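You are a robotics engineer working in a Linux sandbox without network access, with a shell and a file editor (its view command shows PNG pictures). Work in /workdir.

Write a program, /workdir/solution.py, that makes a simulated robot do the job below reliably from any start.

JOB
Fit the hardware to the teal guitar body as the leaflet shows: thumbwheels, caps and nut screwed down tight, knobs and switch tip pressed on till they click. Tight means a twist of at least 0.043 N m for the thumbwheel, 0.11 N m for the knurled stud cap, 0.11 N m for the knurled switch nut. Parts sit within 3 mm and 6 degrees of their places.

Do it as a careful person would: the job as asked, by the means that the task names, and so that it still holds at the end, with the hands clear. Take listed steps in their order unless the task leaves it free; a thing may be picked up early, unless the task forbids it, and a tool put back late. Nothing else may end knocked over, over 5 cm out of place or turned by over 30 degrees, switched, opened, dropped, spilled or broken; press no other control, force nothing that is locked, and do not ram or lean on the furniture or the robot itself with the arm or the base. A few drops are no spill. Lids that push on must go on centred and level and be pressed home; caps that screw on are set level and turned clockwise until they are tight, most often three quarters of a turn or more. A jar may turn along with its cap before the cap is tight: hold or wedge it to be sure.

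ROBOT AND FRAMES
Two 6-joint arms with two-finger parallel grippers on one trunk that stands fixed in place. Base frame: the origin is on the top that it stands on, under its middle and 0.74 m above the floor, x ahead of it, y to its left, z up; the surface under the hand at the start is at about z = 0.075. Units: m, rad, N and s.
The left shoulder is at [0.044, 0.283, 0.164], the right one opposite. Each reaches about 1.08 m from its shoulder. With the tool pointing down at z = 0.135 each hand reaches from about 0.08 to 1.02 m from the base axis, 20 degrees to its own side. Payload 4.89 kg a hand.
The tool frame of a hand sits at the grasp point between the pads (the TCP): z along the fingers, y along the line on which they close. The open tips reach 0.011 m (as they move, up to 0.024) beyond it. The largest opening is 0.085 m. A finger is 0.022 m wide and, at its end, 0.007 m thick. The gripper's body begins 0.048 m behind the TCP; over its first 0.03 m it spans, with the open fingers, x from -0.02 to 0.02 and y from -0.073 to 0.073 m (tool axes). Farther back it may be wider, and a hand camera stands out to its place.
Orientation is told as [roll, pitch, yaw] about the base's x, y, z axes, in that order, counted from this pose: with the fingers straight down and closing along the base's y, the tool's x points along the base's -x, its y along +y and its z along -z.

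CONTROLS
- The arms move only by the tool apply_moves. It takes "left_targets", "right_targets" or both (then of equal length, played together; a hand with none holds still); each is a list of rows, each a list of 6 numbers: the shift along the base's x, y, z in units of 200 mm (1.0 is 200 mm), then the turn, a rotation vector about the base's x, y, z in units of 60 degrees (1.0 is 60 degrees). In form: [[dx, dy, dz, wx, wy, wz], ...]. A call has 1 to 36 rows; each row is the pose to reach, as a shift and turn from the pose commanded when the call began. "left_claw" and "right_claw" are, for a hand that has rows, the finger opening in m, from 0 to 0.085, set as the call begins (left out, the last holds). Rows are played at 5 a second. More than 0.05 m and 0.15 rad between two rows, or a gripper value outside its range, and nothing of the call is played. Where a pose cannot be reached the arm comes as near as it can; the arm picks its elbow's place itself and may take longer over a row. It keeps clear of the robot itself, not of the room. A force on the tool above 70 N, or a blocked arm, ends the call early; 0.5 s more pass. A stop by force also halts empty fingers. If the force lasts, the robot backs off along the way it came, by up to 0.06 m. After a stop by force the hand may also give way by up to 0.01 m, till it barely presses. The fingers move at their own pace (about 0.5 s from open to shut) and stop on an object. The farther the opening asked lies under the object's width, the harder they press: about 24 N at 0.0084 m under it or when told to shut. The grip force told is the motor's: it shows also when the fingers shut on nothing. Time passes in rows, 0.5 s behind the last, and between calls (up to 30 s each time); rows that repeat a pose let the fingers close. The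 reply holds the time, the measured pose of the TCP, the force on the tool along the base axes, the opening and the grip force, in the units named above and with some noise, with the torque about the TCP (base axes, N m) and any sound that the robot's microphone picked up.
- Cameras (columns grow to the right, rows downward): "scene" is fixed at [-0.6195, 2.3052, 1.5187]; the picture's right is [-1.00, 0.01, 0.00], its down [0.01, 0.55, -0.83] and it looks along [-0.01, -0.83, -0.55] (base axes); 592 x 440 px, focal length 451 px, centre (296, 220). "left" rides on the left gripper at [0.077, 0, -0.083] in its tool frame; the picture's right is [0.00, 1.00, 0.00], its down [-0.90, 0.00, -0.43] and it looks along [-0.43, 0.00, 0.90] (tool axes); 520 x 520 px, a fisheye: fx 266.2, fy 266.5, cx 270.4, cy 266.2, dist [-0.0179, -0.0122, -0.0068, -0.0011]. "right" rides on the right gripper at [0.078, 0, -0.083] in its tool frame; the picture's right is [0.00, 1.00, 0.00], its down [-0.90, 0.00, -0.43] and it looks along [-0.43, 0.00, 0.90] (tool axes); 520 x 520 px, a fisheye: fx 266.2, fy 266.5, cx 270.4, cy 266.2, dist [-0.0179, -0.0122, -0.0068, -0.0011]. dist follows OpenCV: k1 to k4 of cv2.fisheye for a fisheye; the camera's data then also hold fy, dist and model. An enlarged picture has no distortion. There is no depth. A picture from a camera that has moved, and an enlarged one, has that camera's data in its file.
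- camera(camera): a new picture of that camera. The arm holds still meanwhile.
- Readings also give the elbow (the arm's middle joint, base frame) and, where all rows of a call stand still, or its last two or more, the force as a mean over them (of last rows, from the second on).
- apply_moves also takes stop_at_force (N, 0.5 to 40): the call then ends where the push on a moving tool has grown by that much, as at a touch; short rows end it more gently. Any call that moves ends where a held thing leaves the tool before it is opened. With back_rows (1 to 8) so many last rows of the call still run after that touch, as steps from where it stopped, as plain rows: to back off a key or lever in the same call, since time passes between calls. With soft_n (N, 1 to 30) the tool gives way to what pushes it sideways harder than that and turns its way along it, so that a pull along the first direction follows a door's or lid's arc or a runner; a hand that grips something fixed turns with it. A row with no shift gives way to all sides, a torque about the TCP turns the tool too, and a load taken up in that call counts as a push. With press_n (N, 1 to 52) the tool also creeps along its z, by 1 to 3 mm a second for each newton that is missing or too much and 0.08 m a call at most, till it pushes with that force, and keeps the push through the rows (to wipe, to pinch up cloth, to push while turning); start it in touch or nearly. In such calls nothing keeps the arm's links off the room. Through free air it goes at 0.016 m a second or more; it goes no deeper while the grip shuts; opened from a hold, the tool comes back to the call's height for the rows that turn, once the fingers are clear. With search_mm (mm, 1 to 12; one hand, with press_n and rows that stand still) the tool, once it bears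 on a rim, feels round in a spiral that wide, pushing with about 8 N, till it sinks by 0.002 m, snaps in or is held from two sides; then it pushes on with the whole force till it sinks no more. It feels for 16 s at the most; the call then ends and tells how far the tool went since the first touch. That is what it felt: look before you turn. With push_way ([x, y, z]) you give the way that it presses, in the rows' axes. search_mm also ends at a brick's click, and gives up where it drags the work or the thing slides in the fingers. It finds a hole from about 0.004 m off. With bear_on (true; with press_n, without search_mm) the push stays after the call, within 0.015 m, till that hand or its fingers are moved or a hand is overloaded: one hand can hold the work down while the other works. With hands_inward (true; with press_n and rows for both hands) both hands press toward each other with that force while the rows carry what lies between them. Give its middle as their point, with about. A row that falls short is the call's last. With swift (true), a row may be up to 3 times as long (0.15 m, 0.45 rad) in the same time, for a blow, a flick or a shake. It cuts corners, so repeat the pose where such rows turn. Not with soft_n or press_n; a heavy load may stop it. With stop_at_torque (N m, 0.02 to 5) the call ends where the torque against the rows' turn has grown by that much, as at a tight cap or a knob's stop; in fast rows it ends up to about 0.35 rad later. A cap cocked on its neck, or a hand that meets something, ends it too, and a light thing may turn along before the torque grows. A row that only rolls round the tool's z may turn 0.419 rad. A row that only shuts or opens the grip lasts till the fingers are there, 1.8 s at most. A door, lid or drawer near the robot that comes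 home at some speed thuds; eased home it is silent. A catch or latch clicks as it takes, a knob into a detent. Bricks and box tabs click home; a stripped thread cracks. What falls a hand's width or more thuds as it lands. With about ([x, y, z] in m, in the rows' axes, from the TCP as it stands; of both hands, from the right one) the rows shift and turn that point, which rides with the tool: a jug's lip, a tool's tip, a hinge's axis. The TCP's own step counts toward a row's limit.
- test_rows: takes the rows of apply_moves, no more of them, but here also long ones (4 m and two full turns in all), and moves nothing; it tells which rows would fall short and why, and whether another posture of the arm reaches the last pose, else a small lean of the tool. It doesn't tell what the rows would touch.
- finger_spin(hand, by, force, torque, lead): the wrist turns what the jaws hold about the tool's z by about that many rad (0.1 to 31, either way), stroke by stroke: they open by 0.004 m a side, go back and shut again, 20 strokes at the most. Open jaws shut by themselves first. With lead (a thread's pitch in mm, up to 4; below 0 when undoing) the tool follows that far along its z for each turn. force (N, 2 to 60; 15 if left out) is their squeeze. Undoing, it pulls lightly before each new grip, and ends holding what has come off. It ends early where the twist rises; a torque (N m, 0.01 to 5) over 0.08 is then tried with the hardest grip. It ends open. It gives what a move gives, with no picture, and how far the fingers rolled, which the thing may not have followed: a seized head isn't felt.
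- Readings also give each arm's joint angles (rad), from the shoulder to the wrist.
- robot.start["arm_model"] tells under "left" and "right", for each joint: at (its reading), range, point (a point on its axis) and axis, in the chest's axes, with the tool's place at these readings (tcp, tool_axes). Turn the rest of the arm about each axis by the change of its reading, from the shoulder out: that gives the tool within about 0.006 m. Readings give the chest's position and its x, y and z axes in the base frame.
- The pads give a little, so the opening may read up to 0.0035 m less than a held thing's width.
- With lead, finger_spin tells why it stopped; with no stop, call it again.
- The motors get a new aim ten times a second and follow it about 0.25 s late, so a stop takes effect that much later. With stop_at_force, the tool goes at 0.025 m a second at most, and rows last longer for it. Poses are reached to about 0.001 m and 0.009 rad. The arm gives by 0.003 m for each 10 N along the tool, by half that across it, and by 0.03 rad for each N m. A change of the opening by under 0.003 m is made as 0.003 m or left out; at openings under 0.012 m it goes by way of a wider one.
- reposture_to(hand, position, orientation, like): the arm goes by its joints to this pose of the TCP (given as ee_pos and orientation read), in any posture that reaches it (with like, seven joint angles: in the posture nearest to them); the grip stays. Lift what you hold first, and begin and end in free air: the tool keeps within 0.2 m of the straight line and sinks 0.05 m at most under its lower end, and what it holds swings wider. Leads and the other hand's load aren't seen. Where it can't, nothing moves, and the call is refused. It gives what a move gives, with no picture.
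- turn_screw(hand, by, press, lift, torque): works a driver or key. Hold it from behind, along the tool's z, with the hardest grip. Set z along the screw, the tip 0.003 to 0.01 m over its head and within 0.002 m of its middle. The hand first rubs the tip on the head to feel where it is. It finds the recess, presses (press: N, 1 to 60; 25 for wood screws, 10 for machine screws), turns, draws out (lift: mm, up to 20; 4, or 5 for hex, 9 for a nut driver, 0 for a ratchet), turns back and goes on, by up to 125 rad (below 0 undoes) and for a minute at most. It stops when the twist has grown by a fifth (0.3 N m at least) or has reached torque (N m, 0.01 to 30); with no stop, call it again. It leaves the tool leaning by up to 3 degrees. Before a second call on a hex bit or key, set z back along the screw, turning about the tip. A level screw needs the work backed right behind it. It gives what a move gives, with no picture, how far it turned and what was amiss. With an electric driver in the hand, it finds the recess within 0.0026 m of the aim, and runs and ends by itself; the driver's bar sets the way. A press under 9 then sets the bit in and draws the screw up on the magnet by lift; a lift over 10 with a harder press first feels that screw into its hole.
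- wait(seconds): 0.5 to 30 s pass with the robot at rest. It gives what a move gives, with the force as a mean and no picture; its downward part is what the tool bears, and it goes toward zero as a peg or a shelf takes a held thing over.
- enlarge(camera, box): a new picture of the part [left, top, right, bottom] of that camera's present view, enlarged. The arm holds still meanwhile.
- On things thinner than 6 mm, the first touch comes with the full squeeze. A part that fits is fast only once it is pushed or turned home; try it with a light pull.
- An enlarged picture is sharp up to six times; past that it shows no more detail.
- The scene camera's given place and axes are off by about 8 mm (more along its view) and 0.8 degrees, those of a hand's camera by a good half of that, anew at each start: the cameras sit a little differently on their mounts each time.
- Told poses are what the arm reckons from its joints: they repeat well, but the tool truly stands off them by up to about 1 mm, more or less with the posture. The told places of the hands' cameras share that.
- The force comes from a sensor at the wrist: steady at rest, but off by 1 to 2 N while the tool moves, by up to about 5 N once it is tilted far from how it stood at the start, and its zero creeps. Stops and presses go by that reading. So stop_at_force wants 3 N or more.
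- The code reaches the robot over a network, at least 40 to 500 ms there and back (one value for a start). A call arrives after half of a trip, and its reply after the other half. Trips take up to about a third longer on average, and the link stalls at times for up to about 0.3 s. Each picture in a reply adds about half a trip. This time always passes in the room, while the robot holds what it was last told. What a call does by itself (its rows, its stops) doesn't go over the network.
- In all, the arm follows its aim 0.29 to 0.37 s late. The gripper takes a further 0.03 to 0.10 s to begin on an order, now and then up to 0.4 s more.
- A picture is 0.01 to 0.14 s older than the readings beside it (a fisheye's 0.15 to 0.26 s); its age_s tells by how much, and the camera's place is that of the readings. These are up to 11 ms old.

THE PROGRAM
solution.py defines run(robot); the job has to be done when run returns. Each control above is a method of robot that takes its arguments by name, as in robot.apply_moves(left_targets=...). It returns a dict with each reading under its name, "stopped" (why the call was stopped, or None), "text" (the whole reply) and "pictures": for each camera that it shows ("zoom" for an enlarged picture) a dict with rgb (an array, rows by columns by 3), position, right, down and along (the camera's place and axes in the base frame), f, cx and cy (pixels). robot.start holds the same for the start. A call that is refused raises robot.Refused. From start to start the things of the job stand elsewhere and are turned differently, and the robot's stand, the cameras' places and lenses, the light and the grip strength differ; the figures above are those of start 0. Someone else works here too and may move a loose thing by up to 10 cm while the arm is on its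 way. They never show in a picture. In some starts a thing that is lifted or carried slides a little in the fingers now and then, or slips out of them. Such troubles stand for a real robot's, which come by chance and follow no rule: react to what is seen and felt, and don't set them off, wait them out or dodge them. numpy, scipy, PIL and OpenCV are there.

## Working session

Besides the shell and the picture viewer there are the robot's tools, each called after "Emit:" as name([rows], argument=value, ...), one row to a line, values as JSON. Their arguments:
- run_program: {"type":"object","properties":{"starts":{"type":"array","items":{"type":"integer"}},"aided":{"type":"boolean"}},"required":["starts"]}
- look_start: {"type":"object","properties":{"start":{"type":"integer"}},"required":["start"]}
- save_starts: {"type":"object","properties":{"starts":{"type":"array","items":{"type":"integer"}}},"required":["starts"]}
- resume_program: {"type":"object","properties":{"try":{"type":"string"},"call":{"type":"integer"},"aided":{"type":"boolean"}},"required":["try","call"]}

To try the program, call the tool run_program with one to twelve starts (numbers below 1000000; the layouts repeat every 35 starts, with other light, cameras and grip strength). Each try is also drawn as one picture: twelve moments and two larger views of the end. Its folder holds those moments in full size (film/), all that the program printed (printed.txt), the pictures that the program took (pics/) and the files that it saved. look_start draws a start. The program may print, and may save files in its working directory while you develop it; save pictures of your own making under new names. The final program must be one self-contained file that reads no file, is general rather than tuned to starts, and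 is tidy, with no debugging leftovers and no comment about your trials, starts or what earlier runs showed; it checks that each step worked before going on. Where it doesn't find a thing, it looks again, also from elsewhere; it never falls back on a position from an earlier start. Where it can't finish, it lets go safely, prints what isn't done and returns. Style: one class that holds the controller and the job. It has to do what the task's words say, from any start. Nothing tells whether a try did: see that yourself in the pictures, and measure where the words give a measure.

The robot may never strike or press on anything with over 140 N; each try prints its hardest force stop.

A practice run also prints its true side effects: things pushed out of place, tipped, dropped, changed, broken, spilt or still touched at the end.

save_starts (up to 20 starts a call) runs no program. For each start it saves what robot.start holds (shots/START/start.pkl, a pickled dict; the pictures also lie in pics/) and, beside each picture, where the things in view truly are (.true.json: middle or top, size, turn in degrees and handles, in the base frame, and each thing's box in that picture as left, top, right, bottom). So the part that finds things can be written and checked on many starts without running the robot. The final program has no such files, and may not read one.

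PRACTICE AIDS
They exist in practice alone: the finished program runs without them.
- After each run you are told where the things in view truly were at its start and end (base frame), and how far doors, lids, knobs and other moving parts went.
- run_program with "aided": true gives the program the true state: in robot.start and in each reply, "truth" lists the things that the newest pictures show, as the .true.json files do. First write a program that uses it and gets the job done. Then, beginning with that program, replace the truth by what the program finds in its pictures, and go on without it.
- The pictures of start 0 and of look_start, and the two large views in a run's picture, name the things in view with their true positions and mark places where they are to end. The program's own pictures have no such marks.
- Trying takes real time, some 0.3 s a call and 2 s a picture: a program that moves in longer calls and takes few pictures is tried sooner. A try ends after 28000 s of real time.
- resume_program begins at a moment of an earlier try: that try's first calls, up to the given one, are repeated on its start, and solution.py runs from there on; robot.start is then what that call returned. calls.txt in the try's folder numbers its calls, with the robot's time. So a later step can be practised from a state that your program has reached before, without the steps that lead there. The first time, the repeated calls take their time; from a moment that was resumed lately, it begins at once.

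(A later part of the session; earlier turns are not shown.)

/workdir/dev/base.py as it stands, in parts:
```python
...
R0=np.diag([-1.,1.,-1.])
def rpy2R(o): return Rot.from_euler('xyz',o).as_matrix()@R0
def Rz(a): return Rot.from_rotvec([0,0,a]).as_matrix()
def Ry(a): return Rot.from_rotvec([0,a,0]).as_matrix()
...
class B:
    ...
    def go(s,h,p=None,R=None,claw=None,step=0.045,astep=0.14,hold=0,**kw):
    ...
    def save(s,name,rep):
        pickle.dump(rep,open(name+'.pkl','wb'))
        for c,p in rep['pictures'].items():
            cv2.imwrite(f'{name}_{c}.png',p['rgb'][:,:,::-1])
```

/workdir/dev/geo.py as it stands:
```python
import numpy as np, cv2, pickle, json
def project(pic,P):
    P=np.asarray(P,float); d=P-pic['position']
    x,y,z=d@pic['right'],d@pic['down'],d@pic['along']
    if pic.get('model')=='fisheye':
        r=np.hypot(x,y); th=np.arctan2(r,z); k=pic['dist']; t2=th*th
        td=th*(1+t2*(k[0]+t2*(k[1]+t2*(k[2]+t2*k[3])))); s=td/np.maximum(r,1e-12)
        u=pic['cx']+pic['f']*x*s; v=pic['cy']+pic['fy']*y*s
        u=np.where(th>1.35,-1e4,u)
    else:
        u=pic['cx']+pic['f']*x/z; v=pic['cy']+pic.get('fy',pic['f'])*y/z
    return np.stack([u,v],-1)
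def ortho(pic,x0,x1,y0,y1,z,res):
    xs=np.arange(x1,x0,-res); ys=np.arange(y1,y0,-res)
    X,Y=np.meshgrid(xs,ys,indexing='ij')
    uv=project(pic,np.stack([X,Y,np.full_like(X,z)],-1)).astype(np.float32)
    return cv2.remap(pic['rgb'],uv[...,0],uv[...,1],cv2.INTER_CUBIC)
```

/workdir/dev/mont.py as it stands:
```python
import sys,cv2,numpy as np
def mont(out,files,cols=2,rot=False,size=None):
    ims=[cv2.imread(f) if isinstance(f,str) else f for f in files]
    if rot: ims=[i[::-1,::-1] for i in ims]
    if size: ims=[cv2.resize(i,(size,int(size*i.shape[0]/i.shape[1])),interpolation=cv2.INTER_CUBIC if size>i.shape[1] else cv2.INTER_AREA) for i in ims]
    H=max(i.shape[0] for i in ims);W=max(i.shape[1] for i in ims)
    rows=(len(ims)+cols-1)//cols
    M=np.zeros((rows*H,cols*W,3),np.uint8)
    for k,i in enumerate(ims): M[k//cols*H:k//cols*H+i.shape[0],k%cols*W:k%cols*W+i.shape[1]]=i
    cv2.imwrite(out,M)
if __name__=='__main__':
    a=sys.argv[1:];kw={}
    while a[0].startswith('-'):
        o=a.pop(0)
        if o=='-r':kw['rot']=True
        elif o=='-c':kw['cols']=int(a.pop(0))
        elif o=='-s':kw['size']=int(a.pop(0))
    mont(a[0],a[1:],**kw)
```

View /workdir/pics/m.png

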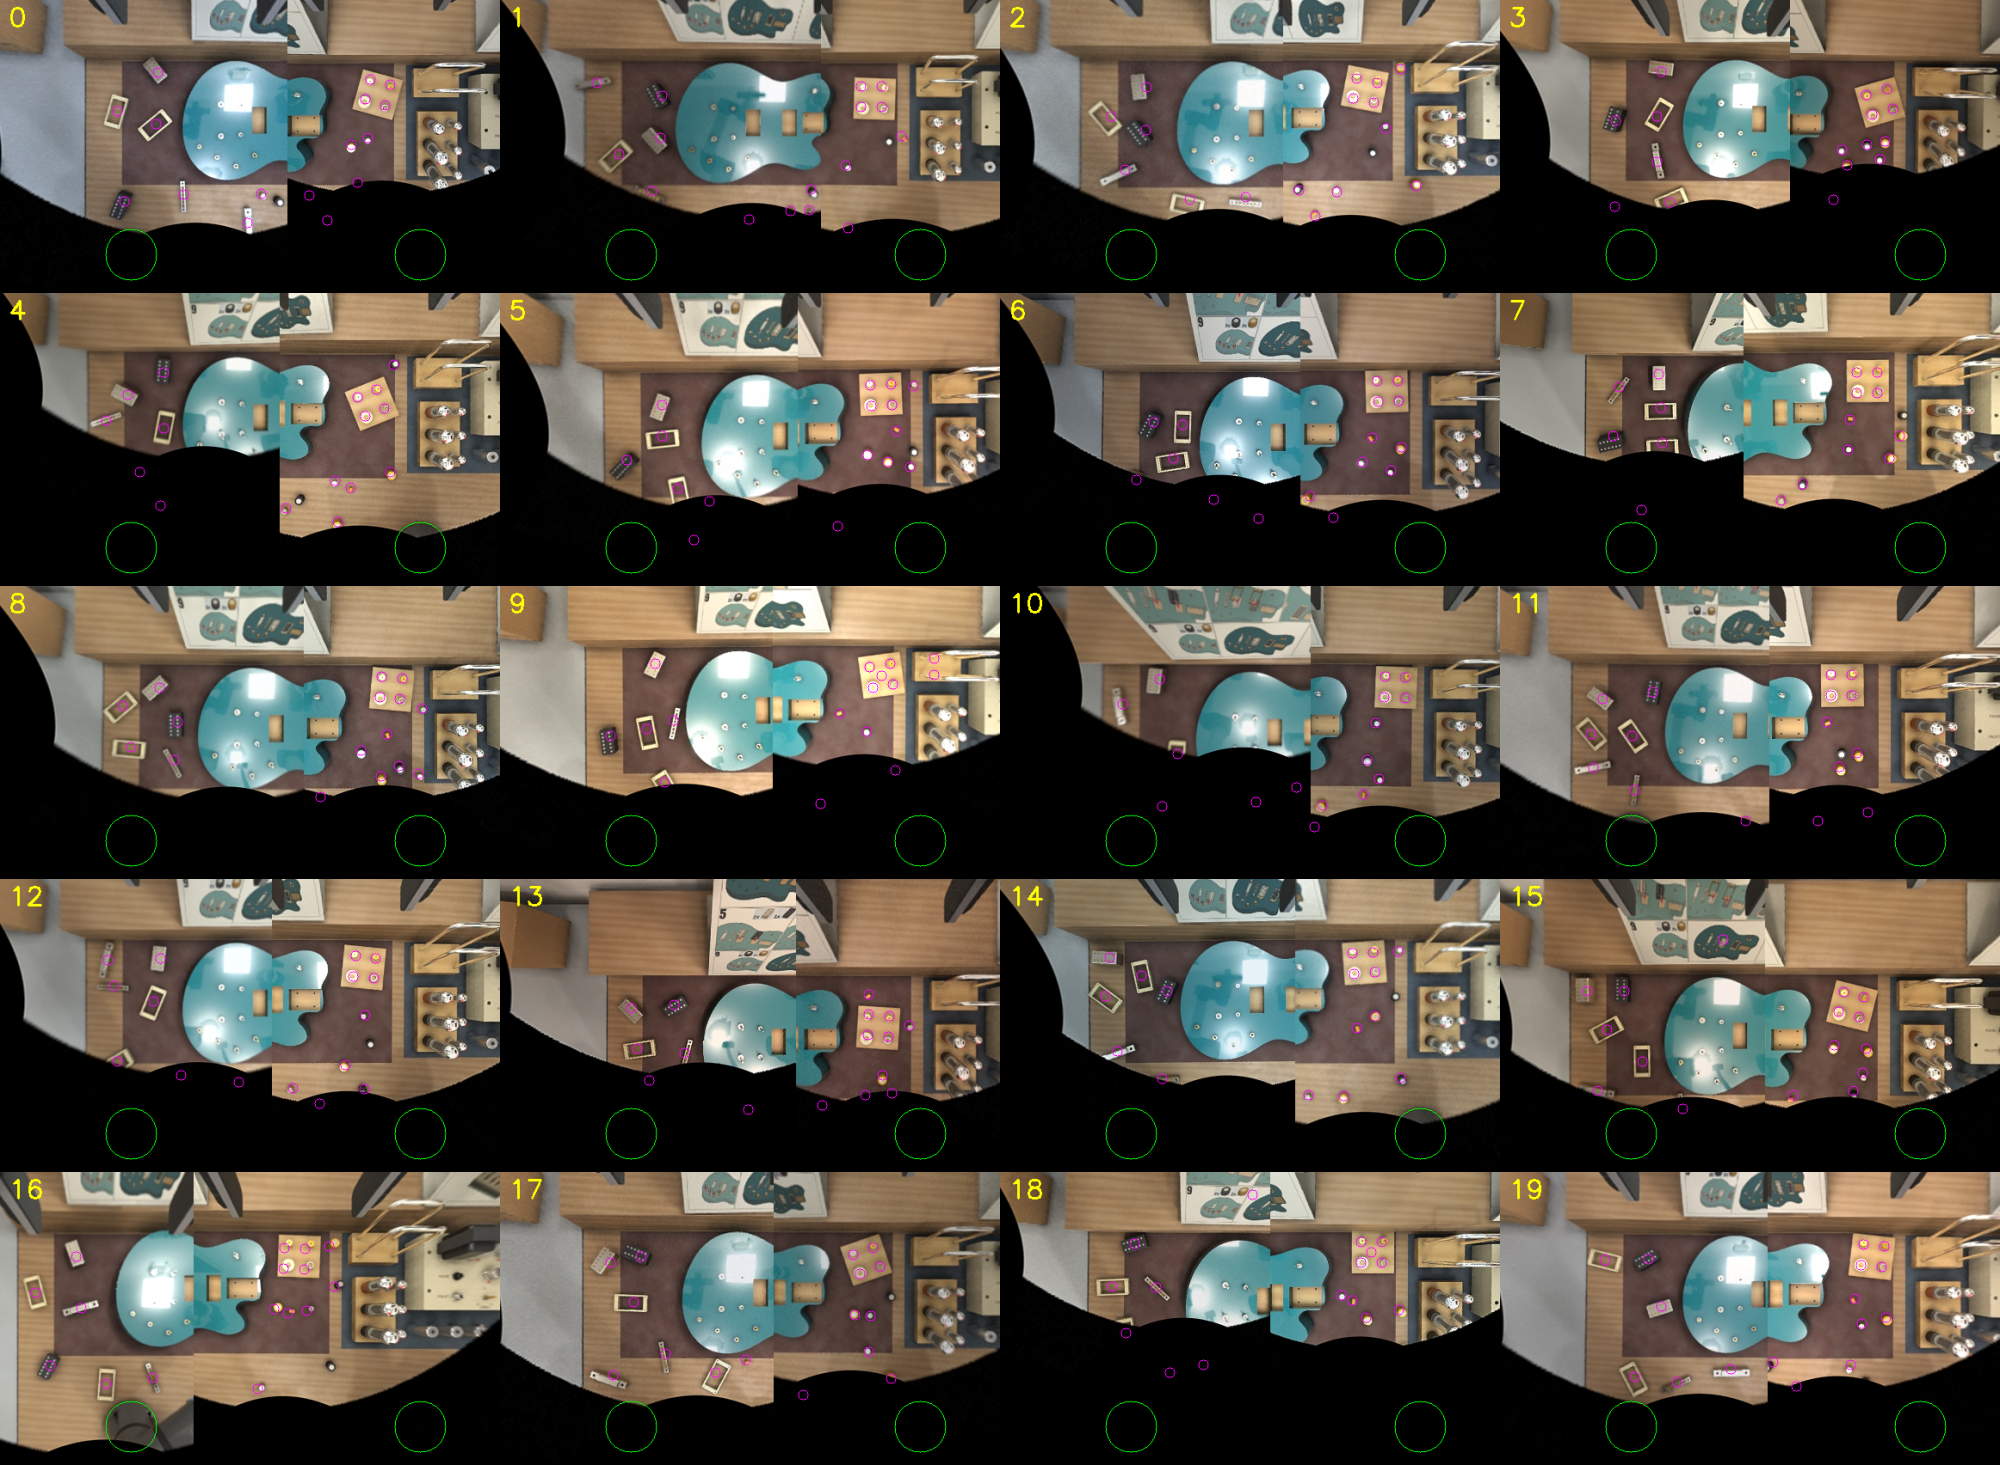

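```bash
cd /workdir; cat >> dev/base.py <<'EOF'
def project(pic,P):
    P=np.asarray(P,float); d=P-pic['position']
    x,y,z=d@pic['right'],d@pic['down'],d@pic['along']
    if pic.get('model')=='fisheye':
        r=np.hypot(x,y); th=np.arctan2(r,z); k=pic['dist']; t2=th*th
        td=th*(1+t2*(k[0]+t2*(k[1]+t2*(k[2]+t2*k[3])))); s=td/np.maximum(r,1e-12)
        u=pic['cx']+pic['f']*x*s; v=pic['cy']+pic['fy']*y*s
    else:
        u=pic['cx']+pic['f']*x/z; v=pic['cy']+pic.get('fy',pic['f'])*y/z
    return np.stack([u,v],-1)
def camnow(b,h):
    s=b.r.start; c=s['pictures'][h]; p0=np.array(s[h+'_ee_pos']); Ra=rpy2R(s[h+'_orientation'])
    p=np.array(b.last[h+'_ee_pos']); R=rpy2R(b.last[h+'_orientation']); D=R@Ra.T
    o=dict(c); o['position']=p+D@(c['position']-p0)
    for k in('right','down','along'): o[k]=D@c[k]
    return o
def zoom(b,h,P,rad,name):
    c=camnow(b,h); uv=project(c,P); r=max(20,rad/np.linalg.norm(np.array(P)-c['position'])*266)
    box=[int(np.clip(x,0,520)) for x in (uv[0]-r,uv[1]-r,uv[0]+r,uv[1]+r)]
    rep=b.r.enlarge(camera=h,box=box); rep['tool']=(b.last[h+'_ee_pos'],b.last[h+'_orientation'],b.last[h+'_finger_gap']); rep['box']=box
    b.save(name,rep); return rep
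def snap(b,h,name):
    rep=b.r.camera(camera=h); rep['tool']=(b.last[h+'_ee_pos'],b.last[h+'_orientation'],b.last[h+'_finger_gap']); b.save(name,rep); return rep
EOF
cat dev/base.py > solution.py; cat >> solution.py <<'EOF'
def run(robot):
    b=B(robot)
    seen={}
    def tr(r):
        for t in r.get('truth',[]):
            k=(t['name'],tuple(t['centre']))
            if k not in seen: seen[k]=t; print(t)
    tr(robot.start)
    T=list(seen.values())
    print('----')
    b.go('right',[0.45,-0.35,0.3])
    for i,(x,y) in enumerate([(0.48,0.15),(0.38,0.17),(0.48,0.03),(0.54,-0.08)]):
        b.go('left',[x,y,0.11],hold=2)
        tr(snap(b,'left','g%d'%i))
        tr(zoom(b,'left',[x-0.02,y,0.045],0.06,'gz%d'%i))
    b.go('left',[0.45,0.2,0.2])
    for t in T:
        c=np.array(t['centre']); h='left' if c[1]>0.05 else 'right'
        if t['name'] in('black pickup',): continue
        if h=='right' and b.p['left'][1]<0.3: b.go('left',[0.45,0.35,0.25])
        b.go(h,[c[0]+0.0,c[1],0.12])
        b.go(h,[c[0]+0.0,c[1],0.06],hold=2)
        n=t['name'].replace(' ','_')+'_%d'%b.n; b.n+=1
        tr(zoom(b,h,c,max(t['size'])*0.7,n))
        b.go(h,[c[0]+0.0,c[1],0.12])
EOF
```

```text
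(no output)
```

Emit:
run_program(starts=[0], aided=true)

```text
start 0: the program ran to its end; ended at 100 s after 75 calls; force stops 0; side effects: none; picture: runs/006_start0/film.png
truly, at the start (base frame, m): black pickup middle [0.215, 0.44, 0.013], turned 68.0 degrees; pickup ring middle [0.477, 0.458, 0.004], turned 74.0 degrees; silver pickup middle [0.589, 0.342, 0.013], turned 129.0 degrees; pickup ring middle [0.438, 0.347, 0.004], turned -140.0 degrees; saddle bridge middle [0.235, 0.267, 0.007], turned -88.0 degrees; tailpiece middle [0.151, 0.082, 0.008], turned 93.0 degrees; round switch plate middle [0.511, -0.26, 0.018], turned -105.0 degrees; thumbwheel middle [0.569, -0.276, 0.02], turned -105.0 degrees; knurled stud cap middle [0.4, -0.269, 0.006], turned 9.0 degrees; thumbwheel middle [0.553, -0.334, 0.02], turned -105.0 degrees; knurled stud cap middle [0.237, 0.041, 0.006], turned -17.0 degrees; knurled switch nut middle [0.495, -0.318, 0.02], turned -105.0 degrees; switch tip middle [0.158, -0.152, 0.005], turned 130.0 degrees; gold control knob middle [0.38, -0.222, 0.008], turned -37.0 degrees; gold control knob middle [0.231, -0.099, 0.008], turned -31.0 degrees; black control knob middle [0.269, -0.239, 0.008], turned 102.0 degrees
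truly, at the end (base frame, m): black pickup middle [0.215, 0.44, 0.013], turned 68.0 degrees; pickup ring middle [0.477, 0.458, 0.004], turned 74.0 degrees; silver pickup middle [0.589, 0.342, 0.013], turned 129.0 degrees; pickup ring middle [0.438, 0.347, 0.004], turned -140.0 degrees; tailpiece middle [0.151, 0.082, 0.008], turned 93.0 degrees; round switch plate middle [0.511, -0.26, 0.018], turned -105.0 degrees; thumbwheel middle [0.569, -0.276, 0.02], turned -105.0 degrees; knurled stud cap middle [0.4, -0.269, 0.006], turned 9.0 degrees; thumbwheel middle [0.553, -0.334, 0.02], turned -105.0 degrees; knurled stud cap middle [0.237, 0.041, 0.006], turned -17.0 degrees; knurled switch nut middle [0.495, -0.318, 0.02], turned -105.0 degrees; switch tip middle [0.158, -0.152, 0.005], turned 130.0 degrees; gold control knob middle [0.38, -0.222, 0.008], turned -37.0 degrees; gold control knob middle [0.231, -0.099, 0.008], turned -31.0 degrees; black control knob middle [0.269, -0.239, 0.008], turned 102.0 degrees; black control knob middle [0.222, -0.003, 0.008], turned 76.0 degrees
, 'tilt': 0, 'foot_top_z': [0.0, 0.013]}
{'name': 'tailpiece', 'centre': [0.151, 0.082, 0.008], 'size': [0.018, 0.102, 0.015], 'yaw': 93.0, 'tilt': 0, 'foot_top_z': [0.0, 0.015]}
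{'name': 'round switch plate', 'centre': [0.511, -0.26, 0.018], 'size': [0.034, 0.034, 0.002], 'yaw': -105.0, 'tilt': 0, 'foot_top_z': [0.017, 0.019]}
{'name': 'thumbwheel', 'centre': [0.569, -0.276, 0.02], 'size': [0.018, 0.018, 0.005], 'yaw': -105.0, 'tilt': 0, 'foot_top_z': [0.017, 0.022]}
{'name': 'knurled stud cap', 'centre': [0.4, -0.269, 0.006], 'size': [0.016, 0.016, 0.012], 'yaw': 9.0, 'tilt': 0, 'foot_top_z': [0.0, 0.012]}
{'name': 'thumbwheel', 'centre': [0.553, -0.334, 0.02], 'size': [0.018, 0.018, 0.005], 'yaw': -105.0, 'tilt': 0, 'foot_top_z': [0.017, 0.022]}
{'name': 'knurled stud cap', 'centre': [0.237, 0.041, 0.006], 'size': [0.016, 0.016, 0.012], 'yaw': -17.0, 'tilt': 0, 'foot_top_z': [0.0, 0.012]}
{'name': 'knurled switch nut', 'centre': [0.495, -0.318, 0.02], 'size': [0.019, 0.019, 0.006], 'yaw': -105.0, 'tilt': 0, 'foot_top_z': [0.017, 0.023]}
{'name': 'switch tip', 'centre': [0.158, -0.152, 0.005], 'size': [0.01, 0.01, 0.015], 'yaw': 130.0, 'tilt': 90, 'foot_top_z': [0.0, 0.01]}
{'name': 'gold control knob', 'centre': [0.38, -0.222, 0.008], 'size': [0.025, 0.025, 0.016], 'yaw': -37.0, 'tilt': 0, 'foot_top_z': [0.0, 0.016]}
{'name': 'gold control knob', 'centre': [0.231, -0.099, 0.008], 'size': [0.025, 0.025, 0.016], 'yaw': -31.0, 'tilt': 0, 'foot_top_z': [0.0, 0.016]}
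{'name': 'black control knob', 'centre': [0.269, -0.239, 0.008], 'size': [0.025, 0.025, 0.016], 'yaw': 102.0, 'tilt': 0, 'foot_top_z': [0.0, 0.016]}
----
{'name': 'black control knob', 'centre': [0.222, -0.003, 0.008], 'size': [0.025, 0.025, 0.016], 'yaw': 76.0, 'tilt': 0, 'foot_top_z': [0.0, 0.016]}
{'name': 'teal guitar body', 'centre': [0.45, 0.051, 0.032], 'size': [0.428, 0.309, 0.064], 'yaw': -90.0, 'tilt': 0, 'foot_top_z': [0.0, 0.064]}
{'name': 'guard rail', 'centre': [0.541, -0.46, 0.074], 'size': [0.008, 0.105, 0.14], 'yaw': 0.0, 'tilt': 0, 'foot_top_z': [0.004, 0.144]}
{'name': 'saddle bridge', 'centre': [0.185, 0.244, 0.007], 'size': [0.013, 0.088, 0.013], 'yaw': -91.0, 'tilt': 0, 'foot_top_z': [0.0, 0.013]}
{'name': 'peg board', 'centre': [0.532, -0.297, 0.011], 'size': [0.12, 0.12, 0.021], 'yaw': -105.0, 'tilt': 0, 'foot_top_z': [0.0, 0.021]}
{'name': 'power valve', 'centre': [0.335, -0.439, 0.058], 'size': [0.033, 0.033, 0.1], 'yaw': -30.0, 'tilt': 0, 'foot_top_z': [0.008, 0.108]}
```

```bash
cd /workdir/runs/006_start0; ls *.png | tr '\n' ' '; python3 ../../dev/mont.py -r -c 4 /workdir/pics/m.png g[0-3]_left.png gz[0-3]_zoom.png;  python3 ../../dev/mont.py -r -c 5 -s 400 /workdir/pics/m2.png *_[0-9]*_zoom.png
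```

```text
black_control_knob_14_zoom.png film.png g0_left.png g1_left.png g2_left.png g3_left.png gold_control_knob_12_zoom.png gold_control_knob_13_zoom.png gz0_zoom.png gz1_zoom.png gz2_zoom.png gz3_zoom.png knurled_stud_cap_7_zoom.png knurled_stud_cap_9_zoom.png knurled_switch_nut_10_zoom.png pickup_ring_0_zoom.png pickup_ring_2_zoom.png round_switch_plate_5_zoom.png saddle_bridge_3_zoom.png silver_pickup_1_zoom.png switch_tip_11_zoom.png tailpiece_4_zoom.png thumbwheel_6_zoom.png thumbwheel_8_zoom.png 
```

View /workdir/pics/m.png

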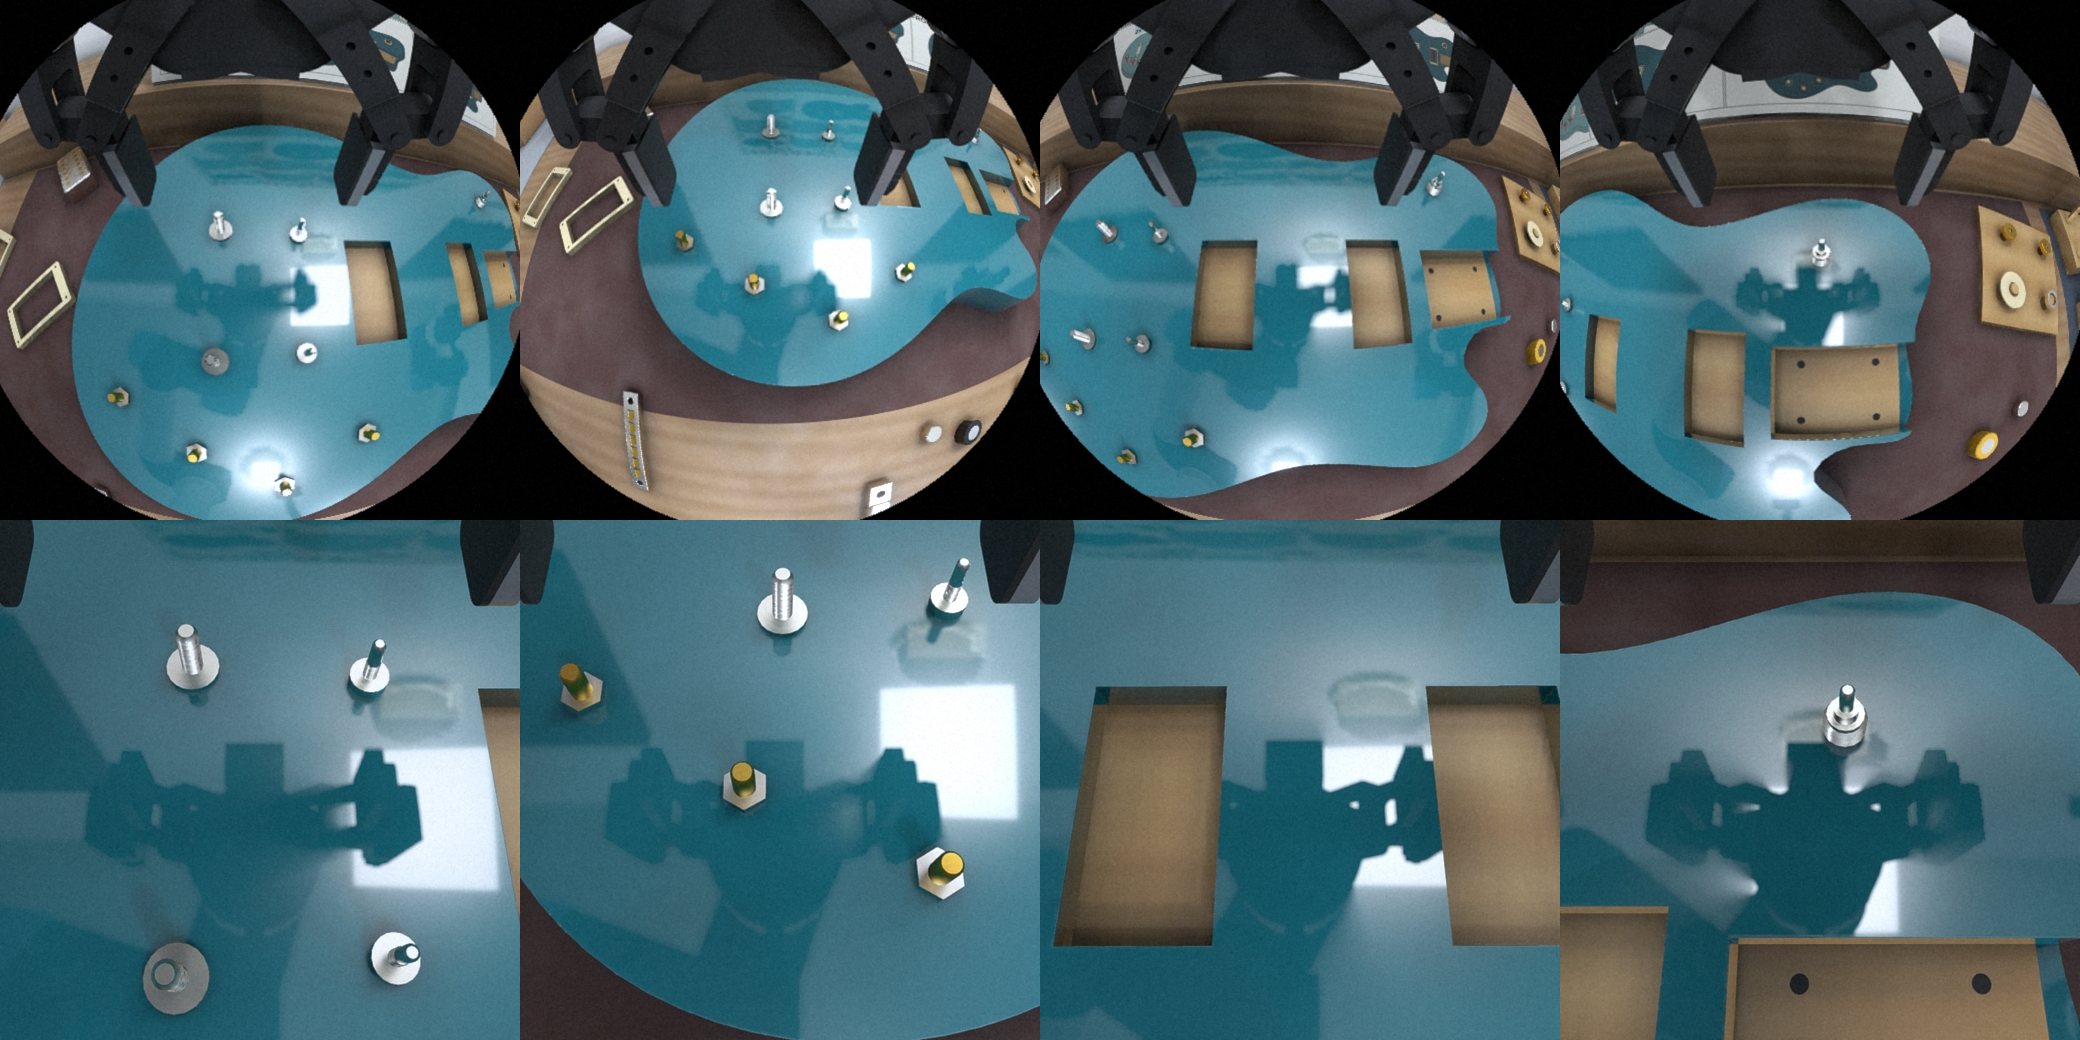

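View /workdir/pics/m2.png

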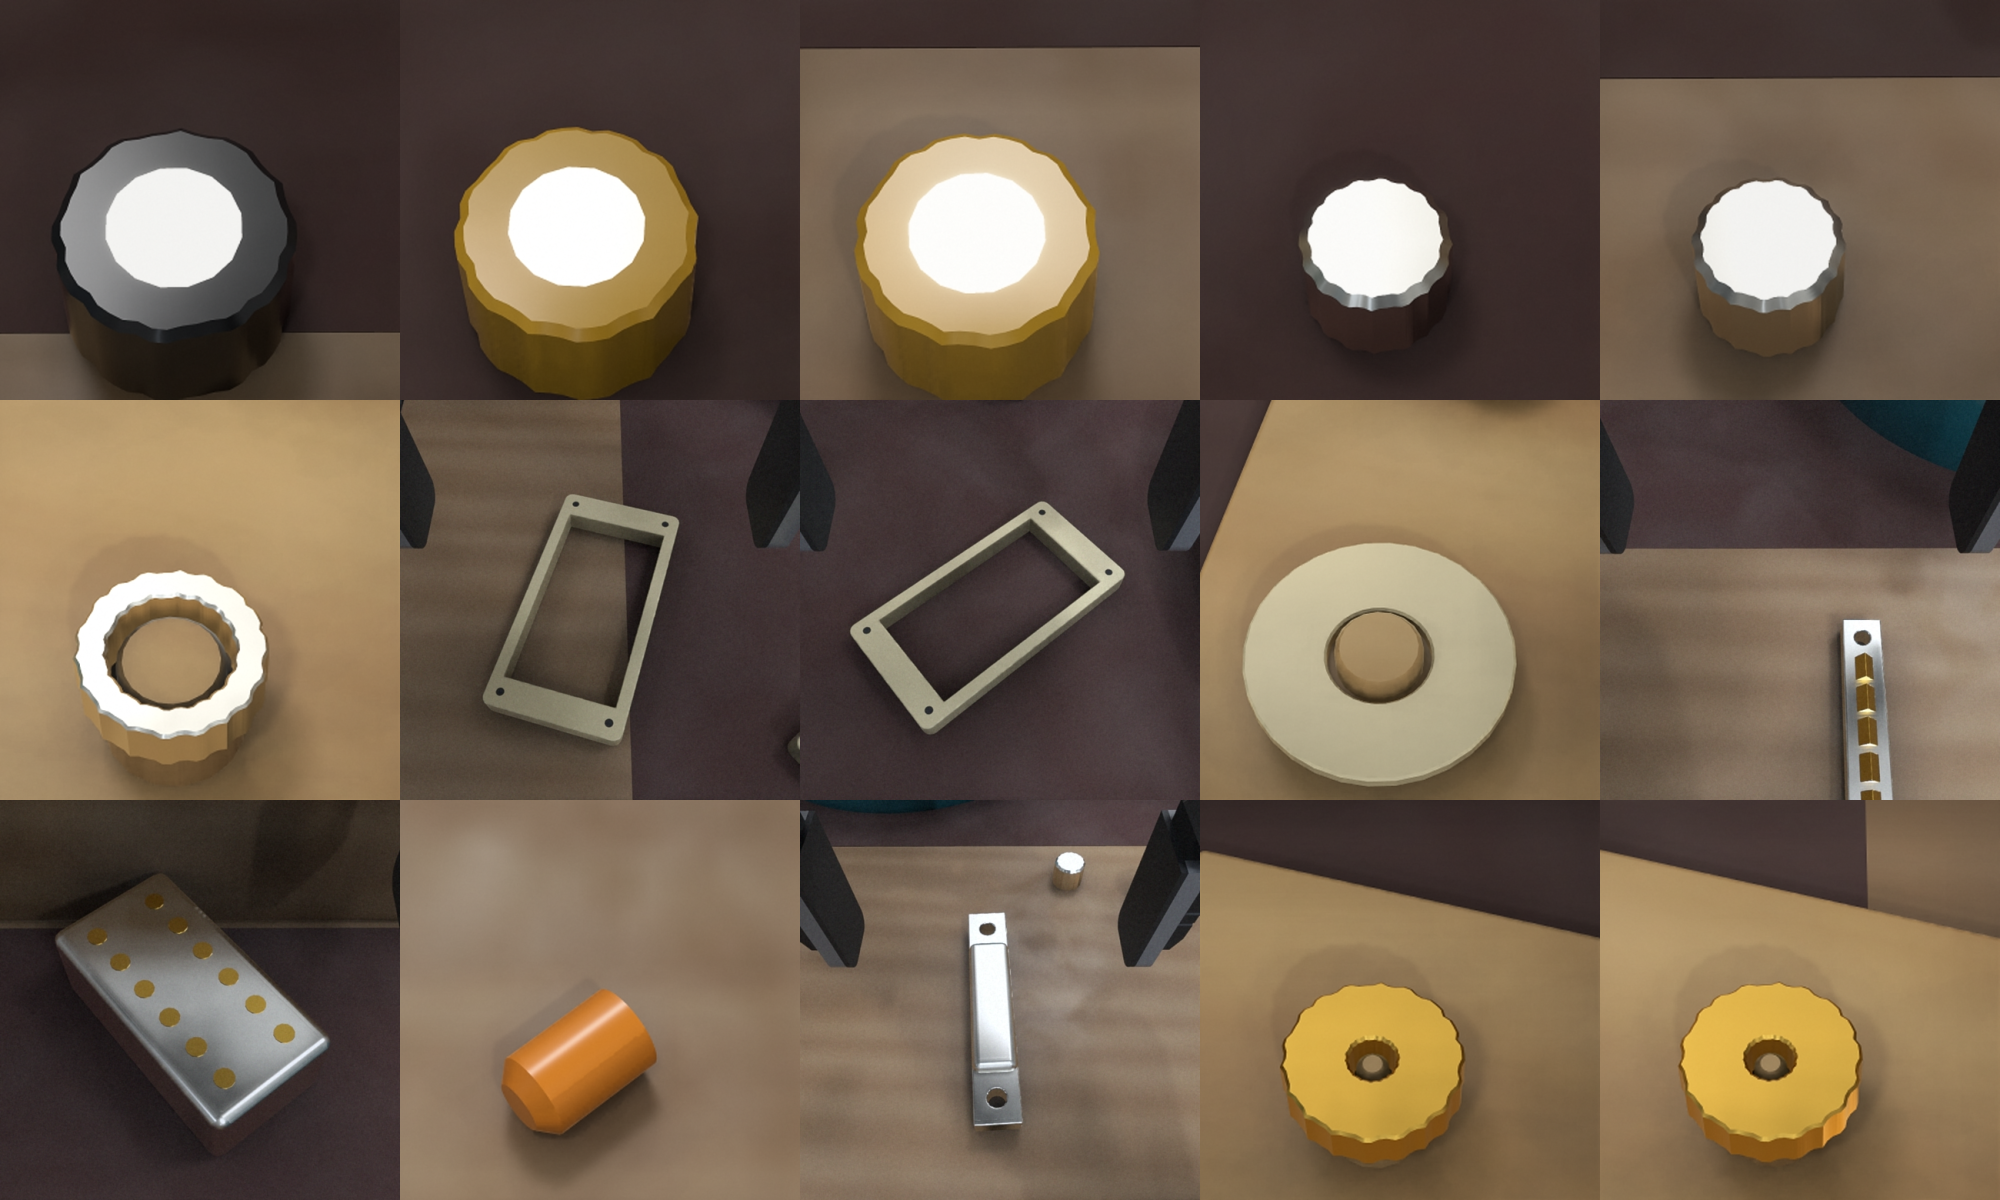

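```bash
cd /workdir
cat dev/base.py > solution.py; cat >> solution.py <<'EOF'
def run(robot):
    b=B(robot)
    G=None
    def box(h,bx,name):
        rep=robot.enlarge(camera=h,box=bx); rep['tool']=(b.last[h+'_ee_pos'],b.last[h+'_orientation'],b.last[h+'_finger_gap']); rep['box']=bx
        b.save(name,rep); return rep
    for h,o,sg in(('left','right',1),('right','left',-1)):
        b.go(o,[0.45,-0.4*sg,0.3])
        b.go(h,[0.40,0.05,0.2],R0,hold=2)
        for g in (0.085,0.04,0.018,0.0):
            b.go(h,claw=g,hold=5); robot.wait(seconds=0.5)
            box(h,[140,260,400,440],f'{h}_f{int(g*1000):02d}')
            if g==0.085:
                box(h,[120,300,220,400],f'{h}_fa'); box(h,[320,300,420,400],f'{h}_fb')
            if g==0.018: box(h,[220,290,320,390],f'{h}_fc')
        b.go(h,claw=0.085,hold=3)
        k=0
        for yaw,tilt,z in((0,0,0.2),(1.2,0,0.2),(-1.2,0,0.2),(2.3*sg,0,0.2),(0,0.5,0.2),(0,0,0.13),(0,-0.3,0.18)):
            R=Rz(yaw)@Ry(tilt)@R0
            P=np.array([0.45,0.05,0.045])
            cam=R@np.array([0.077,0,-0.083]); dirn=R@np.array([-0.33,0,0.94])
            p=P-dirn*((z+0.083-0.045)/0.94)-cam
            b.go(h,p,R,hold=3); robot.wait(seconds=0.5)
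            box(h,[130,100,410,380],f'{h}_v{k}'); k+=1
        b.go(h,[0.45,0.05,0.25],R0)
        if h=='left':
            for j,(x,y) in enumerate([(0.50,0.15),(0.41,0.15),(0.36,0.21),(0.34,0.11),(0.54,-0.09)]):
                for yaw in (0,1.57):
                    b.go(h,[x,y,0.10],Rz(yaw)@R0,hold=3); robot.wait(seconds=0.5)
                    box(h,[170,200,370,400],f'{h}_c{j}_{int(yaw)}')
            b.go(h,[0.45,0.05,0.25],R0)
EOF
```

```text
(no output)
```

Emit:
run_program(starts=[0,35])

```text
start 0: the program ran to its end; ended at 171 s after 111 calls; force stops 0; side effects: none; picture: runs/007_start0/film.png
truly, at the start (base frame, m): black pickup middle [0.215, 0.44, 0.013], turned 68.0 degrees; pickup ring middle [0.477, 0.458, 0.004], turned 74.0 degrees; silver pickup middle [0.589, 0.342, 0.013], turned 129.0 degrees; pickup ring middle [0.438, 0.347, 0.004], turned -140.0 degrees; saddle bridge middle [0.235, 0.267, 0.007], turned -88.0 degrees; tailpiece middle [0.151, 0.082, 0.008], turned 93.0 degrees; round switch plate middle [0.511, -0.26, 0.018], turned -105.0 degrees; thumbwheel middle [0.569, -0.276, 0.02], turned -105.0 degrees; knurled stud cap middle [0.4, -0.269, 0.006], turned 9.0 degrees; thumbwheel middle [0.553, -0.334, 0.02], turned -105.0 degrees; knurled stud cap middle [0.237, 0.041, 0.006], turned -17.0 degrees; knurled switch nut middle [0.495, -0.318, 0.02], turned -105.0 degrees; switch tip middle [0.158, -0.152, 0.005], turned 130.0 degrees; gold control knob middle [0.38, -0.222, 0.008], turned -37.0 degrees; gold control knob middle [0.231, -0.099, 0.008], turned -31.0 degrees; black control knob middle [0.269, -0.239, 0.008], turned 102.0 degrees
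truly, at the end (base frame, m): black pickup middle [0.215, 0.44, 0.013], turned 68.0 degrees; pickup ring middle [0.477, 0.458, 0.004], turned 74.0 degrees; silver pickup middle [0.589, 0.342, 0.013], turned 129.0 degrees; pickup ring middle [0.438, 0.347, 0.004], turned -140.0 degrees; saddle bridge middle [0.235, 0.267, 0.007], turned -88.0 degrees; tailpiece middle [0.151, 0.082, 0.008], turned 93.0 degrees; round switch plate middle [0.511, -0.26, 0.018], turned -105.0 degrees; thumbwheel middle [0.569, -0.276, 0.02], turned -105.0 degrees; knurled stud cap middle [0.4, -0.269, 0.006], turned 9.0 degrees; thumbwheel middle [0.553, -0.334, 0.02], turned -105.0 degrees; knurled stud cap middle [0.237, 0.041, 0.006], turned -17.0 degrees; knurled switch nut middle [0.495, -0.318, 0.02], turned -105.0 degrees; switch tip middle [0.158, -0.152, 0.005], turned 130.0 degrees; gold control knob middle [0.38, -0.222, 0.008], turned -37.0 degrees; gold control knob middle [0.231, -0.099, 0.008], turned -31.0 degrees; black control knob middle [0.269, -0.239, 0.008], turned 102.0 degrees

start 35: the program ran to its end; ended at 157 s after 111 calls; force stops 0; side effects: none; picture: runs/007_start35/film.png
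truly, at the start (base frame, m): black pickup middle [0.215, 0.44, 0.013], turned 68.0 degrees; pickup ring middle [0.477, 0.458, 0.004], turned 74.0 degrees; silver pickup middle [0.589, 0.342, 0.013], turned 129.0 degrees; pickup ring middle [0.438, 0.347, 0.004], turned -140.0 degrees; saddle bridge middle [0.235, 0.267, 0.007], turned -88.0 degrees; tailpiece middle [0.151, 0.082, 0.008], turned 93.0 degrees; round switch plate middle [0.511, -0.26, 0.018], turned -105.0 degrees; thumbwheel middle [0.569, -0.276, 0.02], turned -105.0 degrees; knurled stud cap middle [0.4, -0.269, 0.006], turned 9.0 degrees; thumbwheel middle [0.553, -0.334, 0.02], turned -105.0 degrees; knurled stud cap middle [0.237, 0.041, 0.006], turned -17.0 degrees; knurled switch nut middle [0.495, -0.318, 0.02], turned -105.0 degrees; switch tip middle [0.158, -0.152, 0.005], turned 130.0 degrees; gold control knob middle [0.38, -0.222, 0.008], turned -37.0 degrees; gold control knob middle [0.231, -0.099, 0.008], turned -31.0 degrees; black control knob middle [0.269, -0.239, 0.008], turned 102.0 degrees
truly, at the end (base frame, m): black pickup middle [0.215, 0.44, 0.013], turned 68.0 degrees; pickup ring middle [0.477, 0.458, 0.004], turned 74.0 degrees; silver pickup middle [0.589, 0.342, 0.013], turned 129.0 degrees; pickup ring middle [0.438, 0.347, 0.004], turned -140.0 degrees; saddle bridge middle [0.235, 0.267, 0.007], turned -88.0 degrees; tailpiece middle [0.151, 0.082, 0.008], turned 93.0 degrees; round switch plate middle [0.511, -0.26, 0.018], turned -105.0 degrees; thumbwheel middle [0.569, -0.276, 0.02], turned -105.0 degrees; knurled stud cap middle [0.4, -0.269, 0.006], turned 9.0 degrees; thumbwheel middle [0.553, -0.334, 0.02], turned -105.0 degrees; knurled stud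 cap middle [0.237, 0.041, 0.006], turned -17.0 degrees; knurled switch nut middle [0.495, -0.318, 0.02], turned -105.0 degrees; switch tip middle [0.158, -0.152, 0.005], turned 130.0 degrees; gold control knob middle [0.38, -0.222, 0.008], turned -37.0 degrees; gold control knob middle [0.231, -0.099, 0.008], turned -31.0 degrees; black control knob middle [0.269, -0.239, 0.008], turned 102.0 degrees
```

```bash
cd /workdir/runs/007_start0; python3 ../../dev/mont.py -r -c 4 -s 460 /workdir/pics/m.png left_f85_zoom.png left_f40_zoom.png left_f18_zoom.png left_f00_zoom.png left_fb_zoom.png left_fa_zoom.png left_fc_zoom.png ../007_start35/right_f18_zoom.png; python3 ../../dev/mont.py -r -c 6 -s 330 /workdir/pics/m2.png left_v*_zoom.png left_c*_zoom.png; python3 -c "
import pickle,glob
for f in sorted(glob.glob('left_f*.pkl'))+sorted(glob.glob('left_v*.pkl')):
    r=pickle.load(open(f,'rb')); print(f,r['tool'],r['box'],{k:v for k,v in r['pictures']['zoom'].items() if k in('f','cx','cy','position')}, list(r.keys()))
"
```

```text
left_f00.pkl ([0.4, 0.0497, 0.1996], [0.002, 0.0, 0.002], 0.0) [140, 260, 400, 440] {'position': array([0.3235, 0.0499, 0.2831]), 'f': 395.2, 'cx': 260.9, 'cy': 91.1} ['stopped', 'text', '1.48 times; it has an f, cx and cy of its own', 'pictures', 'tool', 'box']
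left_f18.pkl ([0.4, 0.0497, 0.1996], [0.002, 0.0, 0.002], 0.0179) [140, 260, 400, 440] {'position': array([0.3235, 0.0499, 0.2831]), 'f': 395.2, 'cx': 260.9, 'cy': 91.1} ['stopped', 'text', '1.48 times; it has an f, cx and cy of its own', 'pictures', 'tool', 'box']
left_f40.pkl ([0.4, 0.0497, 0.1996], [0.002, 0.0, 0.002], 0.04) [140, 260, 400, 440] {'position': array([0.3235, 0.0499, 0.2831]), 'f': 395.2, 'cx': 260.9, 'cy': 91.1} ['stopped', 'text', '1.48 times; it has an f, cx and cy of its own', 'pictures', 'tool', 'box']
left_f85.pkl ([0.4, 0.0497, 0.1997], [0.002, 0.0, 0.002], 0.0852) [140, 260, 400, 440] {'position': array([0.3235, 0.0499, 0.2831]), 'f': 395.2, 'cx': 260.9, 'cy': 91.1} ['stopped', 'text', '1.48 times; it has an f, cx and cy of its own', 'pictures', 'tool', 'box']
left_fa.pkl ([0.4, 0.0497, 0.1997], [0.002, 0.0, 0.002], 0.0852) [120, 300, 220, 400] {'position': array([0.3235, 0.0499, 0.2831]), 'f': 982.1, 'cx': 709.4, 'cy': -118.8} ['stopped', 'text', '3.69 times; it has an f, cx and cy of its own', 'pictures', 'tool', 'box']
left_fb.pkl ([0.4, 0.0497, 0.1997], [0.002, 0.0, 0.002], 0.0852) [320, 300, 420, 400] {'position': array([0.3235, 0.0499, 0.2831]), 'f': 984.9, 'cx': -186.8, 'cy': -119.4} ['stopped', 'text', '3.70 times; it has an f, cx and cy of its own', 'pictures', 'tool', 'box']
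left_fc.pkl ([0.4, 0.0497, 0.1996], [0.002, 0.0, 0.002], 0.0179) [220, 290, 320, 390] {'position': array([0.3235, 0.0499, 0.2831]), 'f': 1233.0, 'cx': 262.0, 'cy': -110.4} ['stopped', 'text', '4.63 times; it has an f, cx and cy of its own', 'pictures', 'tool', 'box']
left_v0.pkl ([0.4438, 0.0501, 0.1996], [0.002, 0.0, 0.002], 0.0852) [130, 100, 410, 380] {'position': array([0.3669, 0.0499, 0.2831]), 'f': 366.6, 'cx': 260.7, 'cy': 319.6} ['stopped', 'text', '1.38 times; it has an f, cx and cy of its own', 'pictures', 'tool', 'box']
left_v1.pkl ([0.4475, 0.0433, 0.2002], [0.002, 0.0, 1.197], 0.0852) [130, 100, 410, 380] {'position': array([ 0.4199, -0.0282,  0.2834]), 'f': 366.6, 'cx': 260.7, 'cy': 319.6} ['stopped', 'text', '1.38 times; it has an f, cx and cy of its own', 'pictures', 'tool', 'box']
left_v2.pkl ([0.4482, 0.056, 0.1996], [-0.002, 0.0, -1.201], 0.0852) [130, 100, 410, 380] {'position': array([0.4209, 0.1276, 0.2829]), 'f': 366.6, 'cx': 260.7, 'cy': 319.6} ['stopped', 'text', '1.38 times; it has an f, cx and cy of its own', 'pictures', 'tool', 'box']
left_v3.pkl ([0.4529, 0.046, 0.2002], [-0.002, 0.0, 2.712], 0.0852) [130, 100, 410, 380] {'position': array([0.523 , 0.014 , 0.2837]), 'f': 366.6, 'cx': 260.7, 'cy': 319.6} ['stopped', 'text', '1.38 times; it has an f, cx and cy of its own', 'pictures', 'tool', 'box']
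left_v4.pkl ([0.4529, 0.045, 0.2002], [-0.002, 0.0, 2.714], 0.0852) [130, 100, 410, 380] {'position': array([0.523 , 0.013 , 0.2836]), 'f': 366.6, 'cx': 260.7, 'cy': 319.6} ['stopped', 'text', '1.38 times; it has an f, cx and cy of its own', 'pictures', 'tool', 'box']
left_v5.pkl ([0.4027, 0.0452, 0.1454], [-0.229, 0.454, 2.655], 0.0852) [130, 100, 410, 380] {'position': array([0.4239, 0.0127, 0.2522]), 'f': 366.6, 'cx': 260.7, 'cy': 319.6} ['stopped', 'text', '1.38 times; it has an f, cx and cy of its own', 'pictures', 'tool', 'box']
left_v6.pkl ([0.3452, 0.0457, 0.1905], [-0.412, 0.71, 2.554], 0.0852) [130, 100, 410, 380] {'position': array([0.334 , 0.0134, 0.2986]), 'f': 366.6, 'cx': 260.7, 'cy': 319.6} ['stopped', 'text', '1.38 times; it has an f, cx and cy of its own', 'pictures', 'tool', 'box']
```

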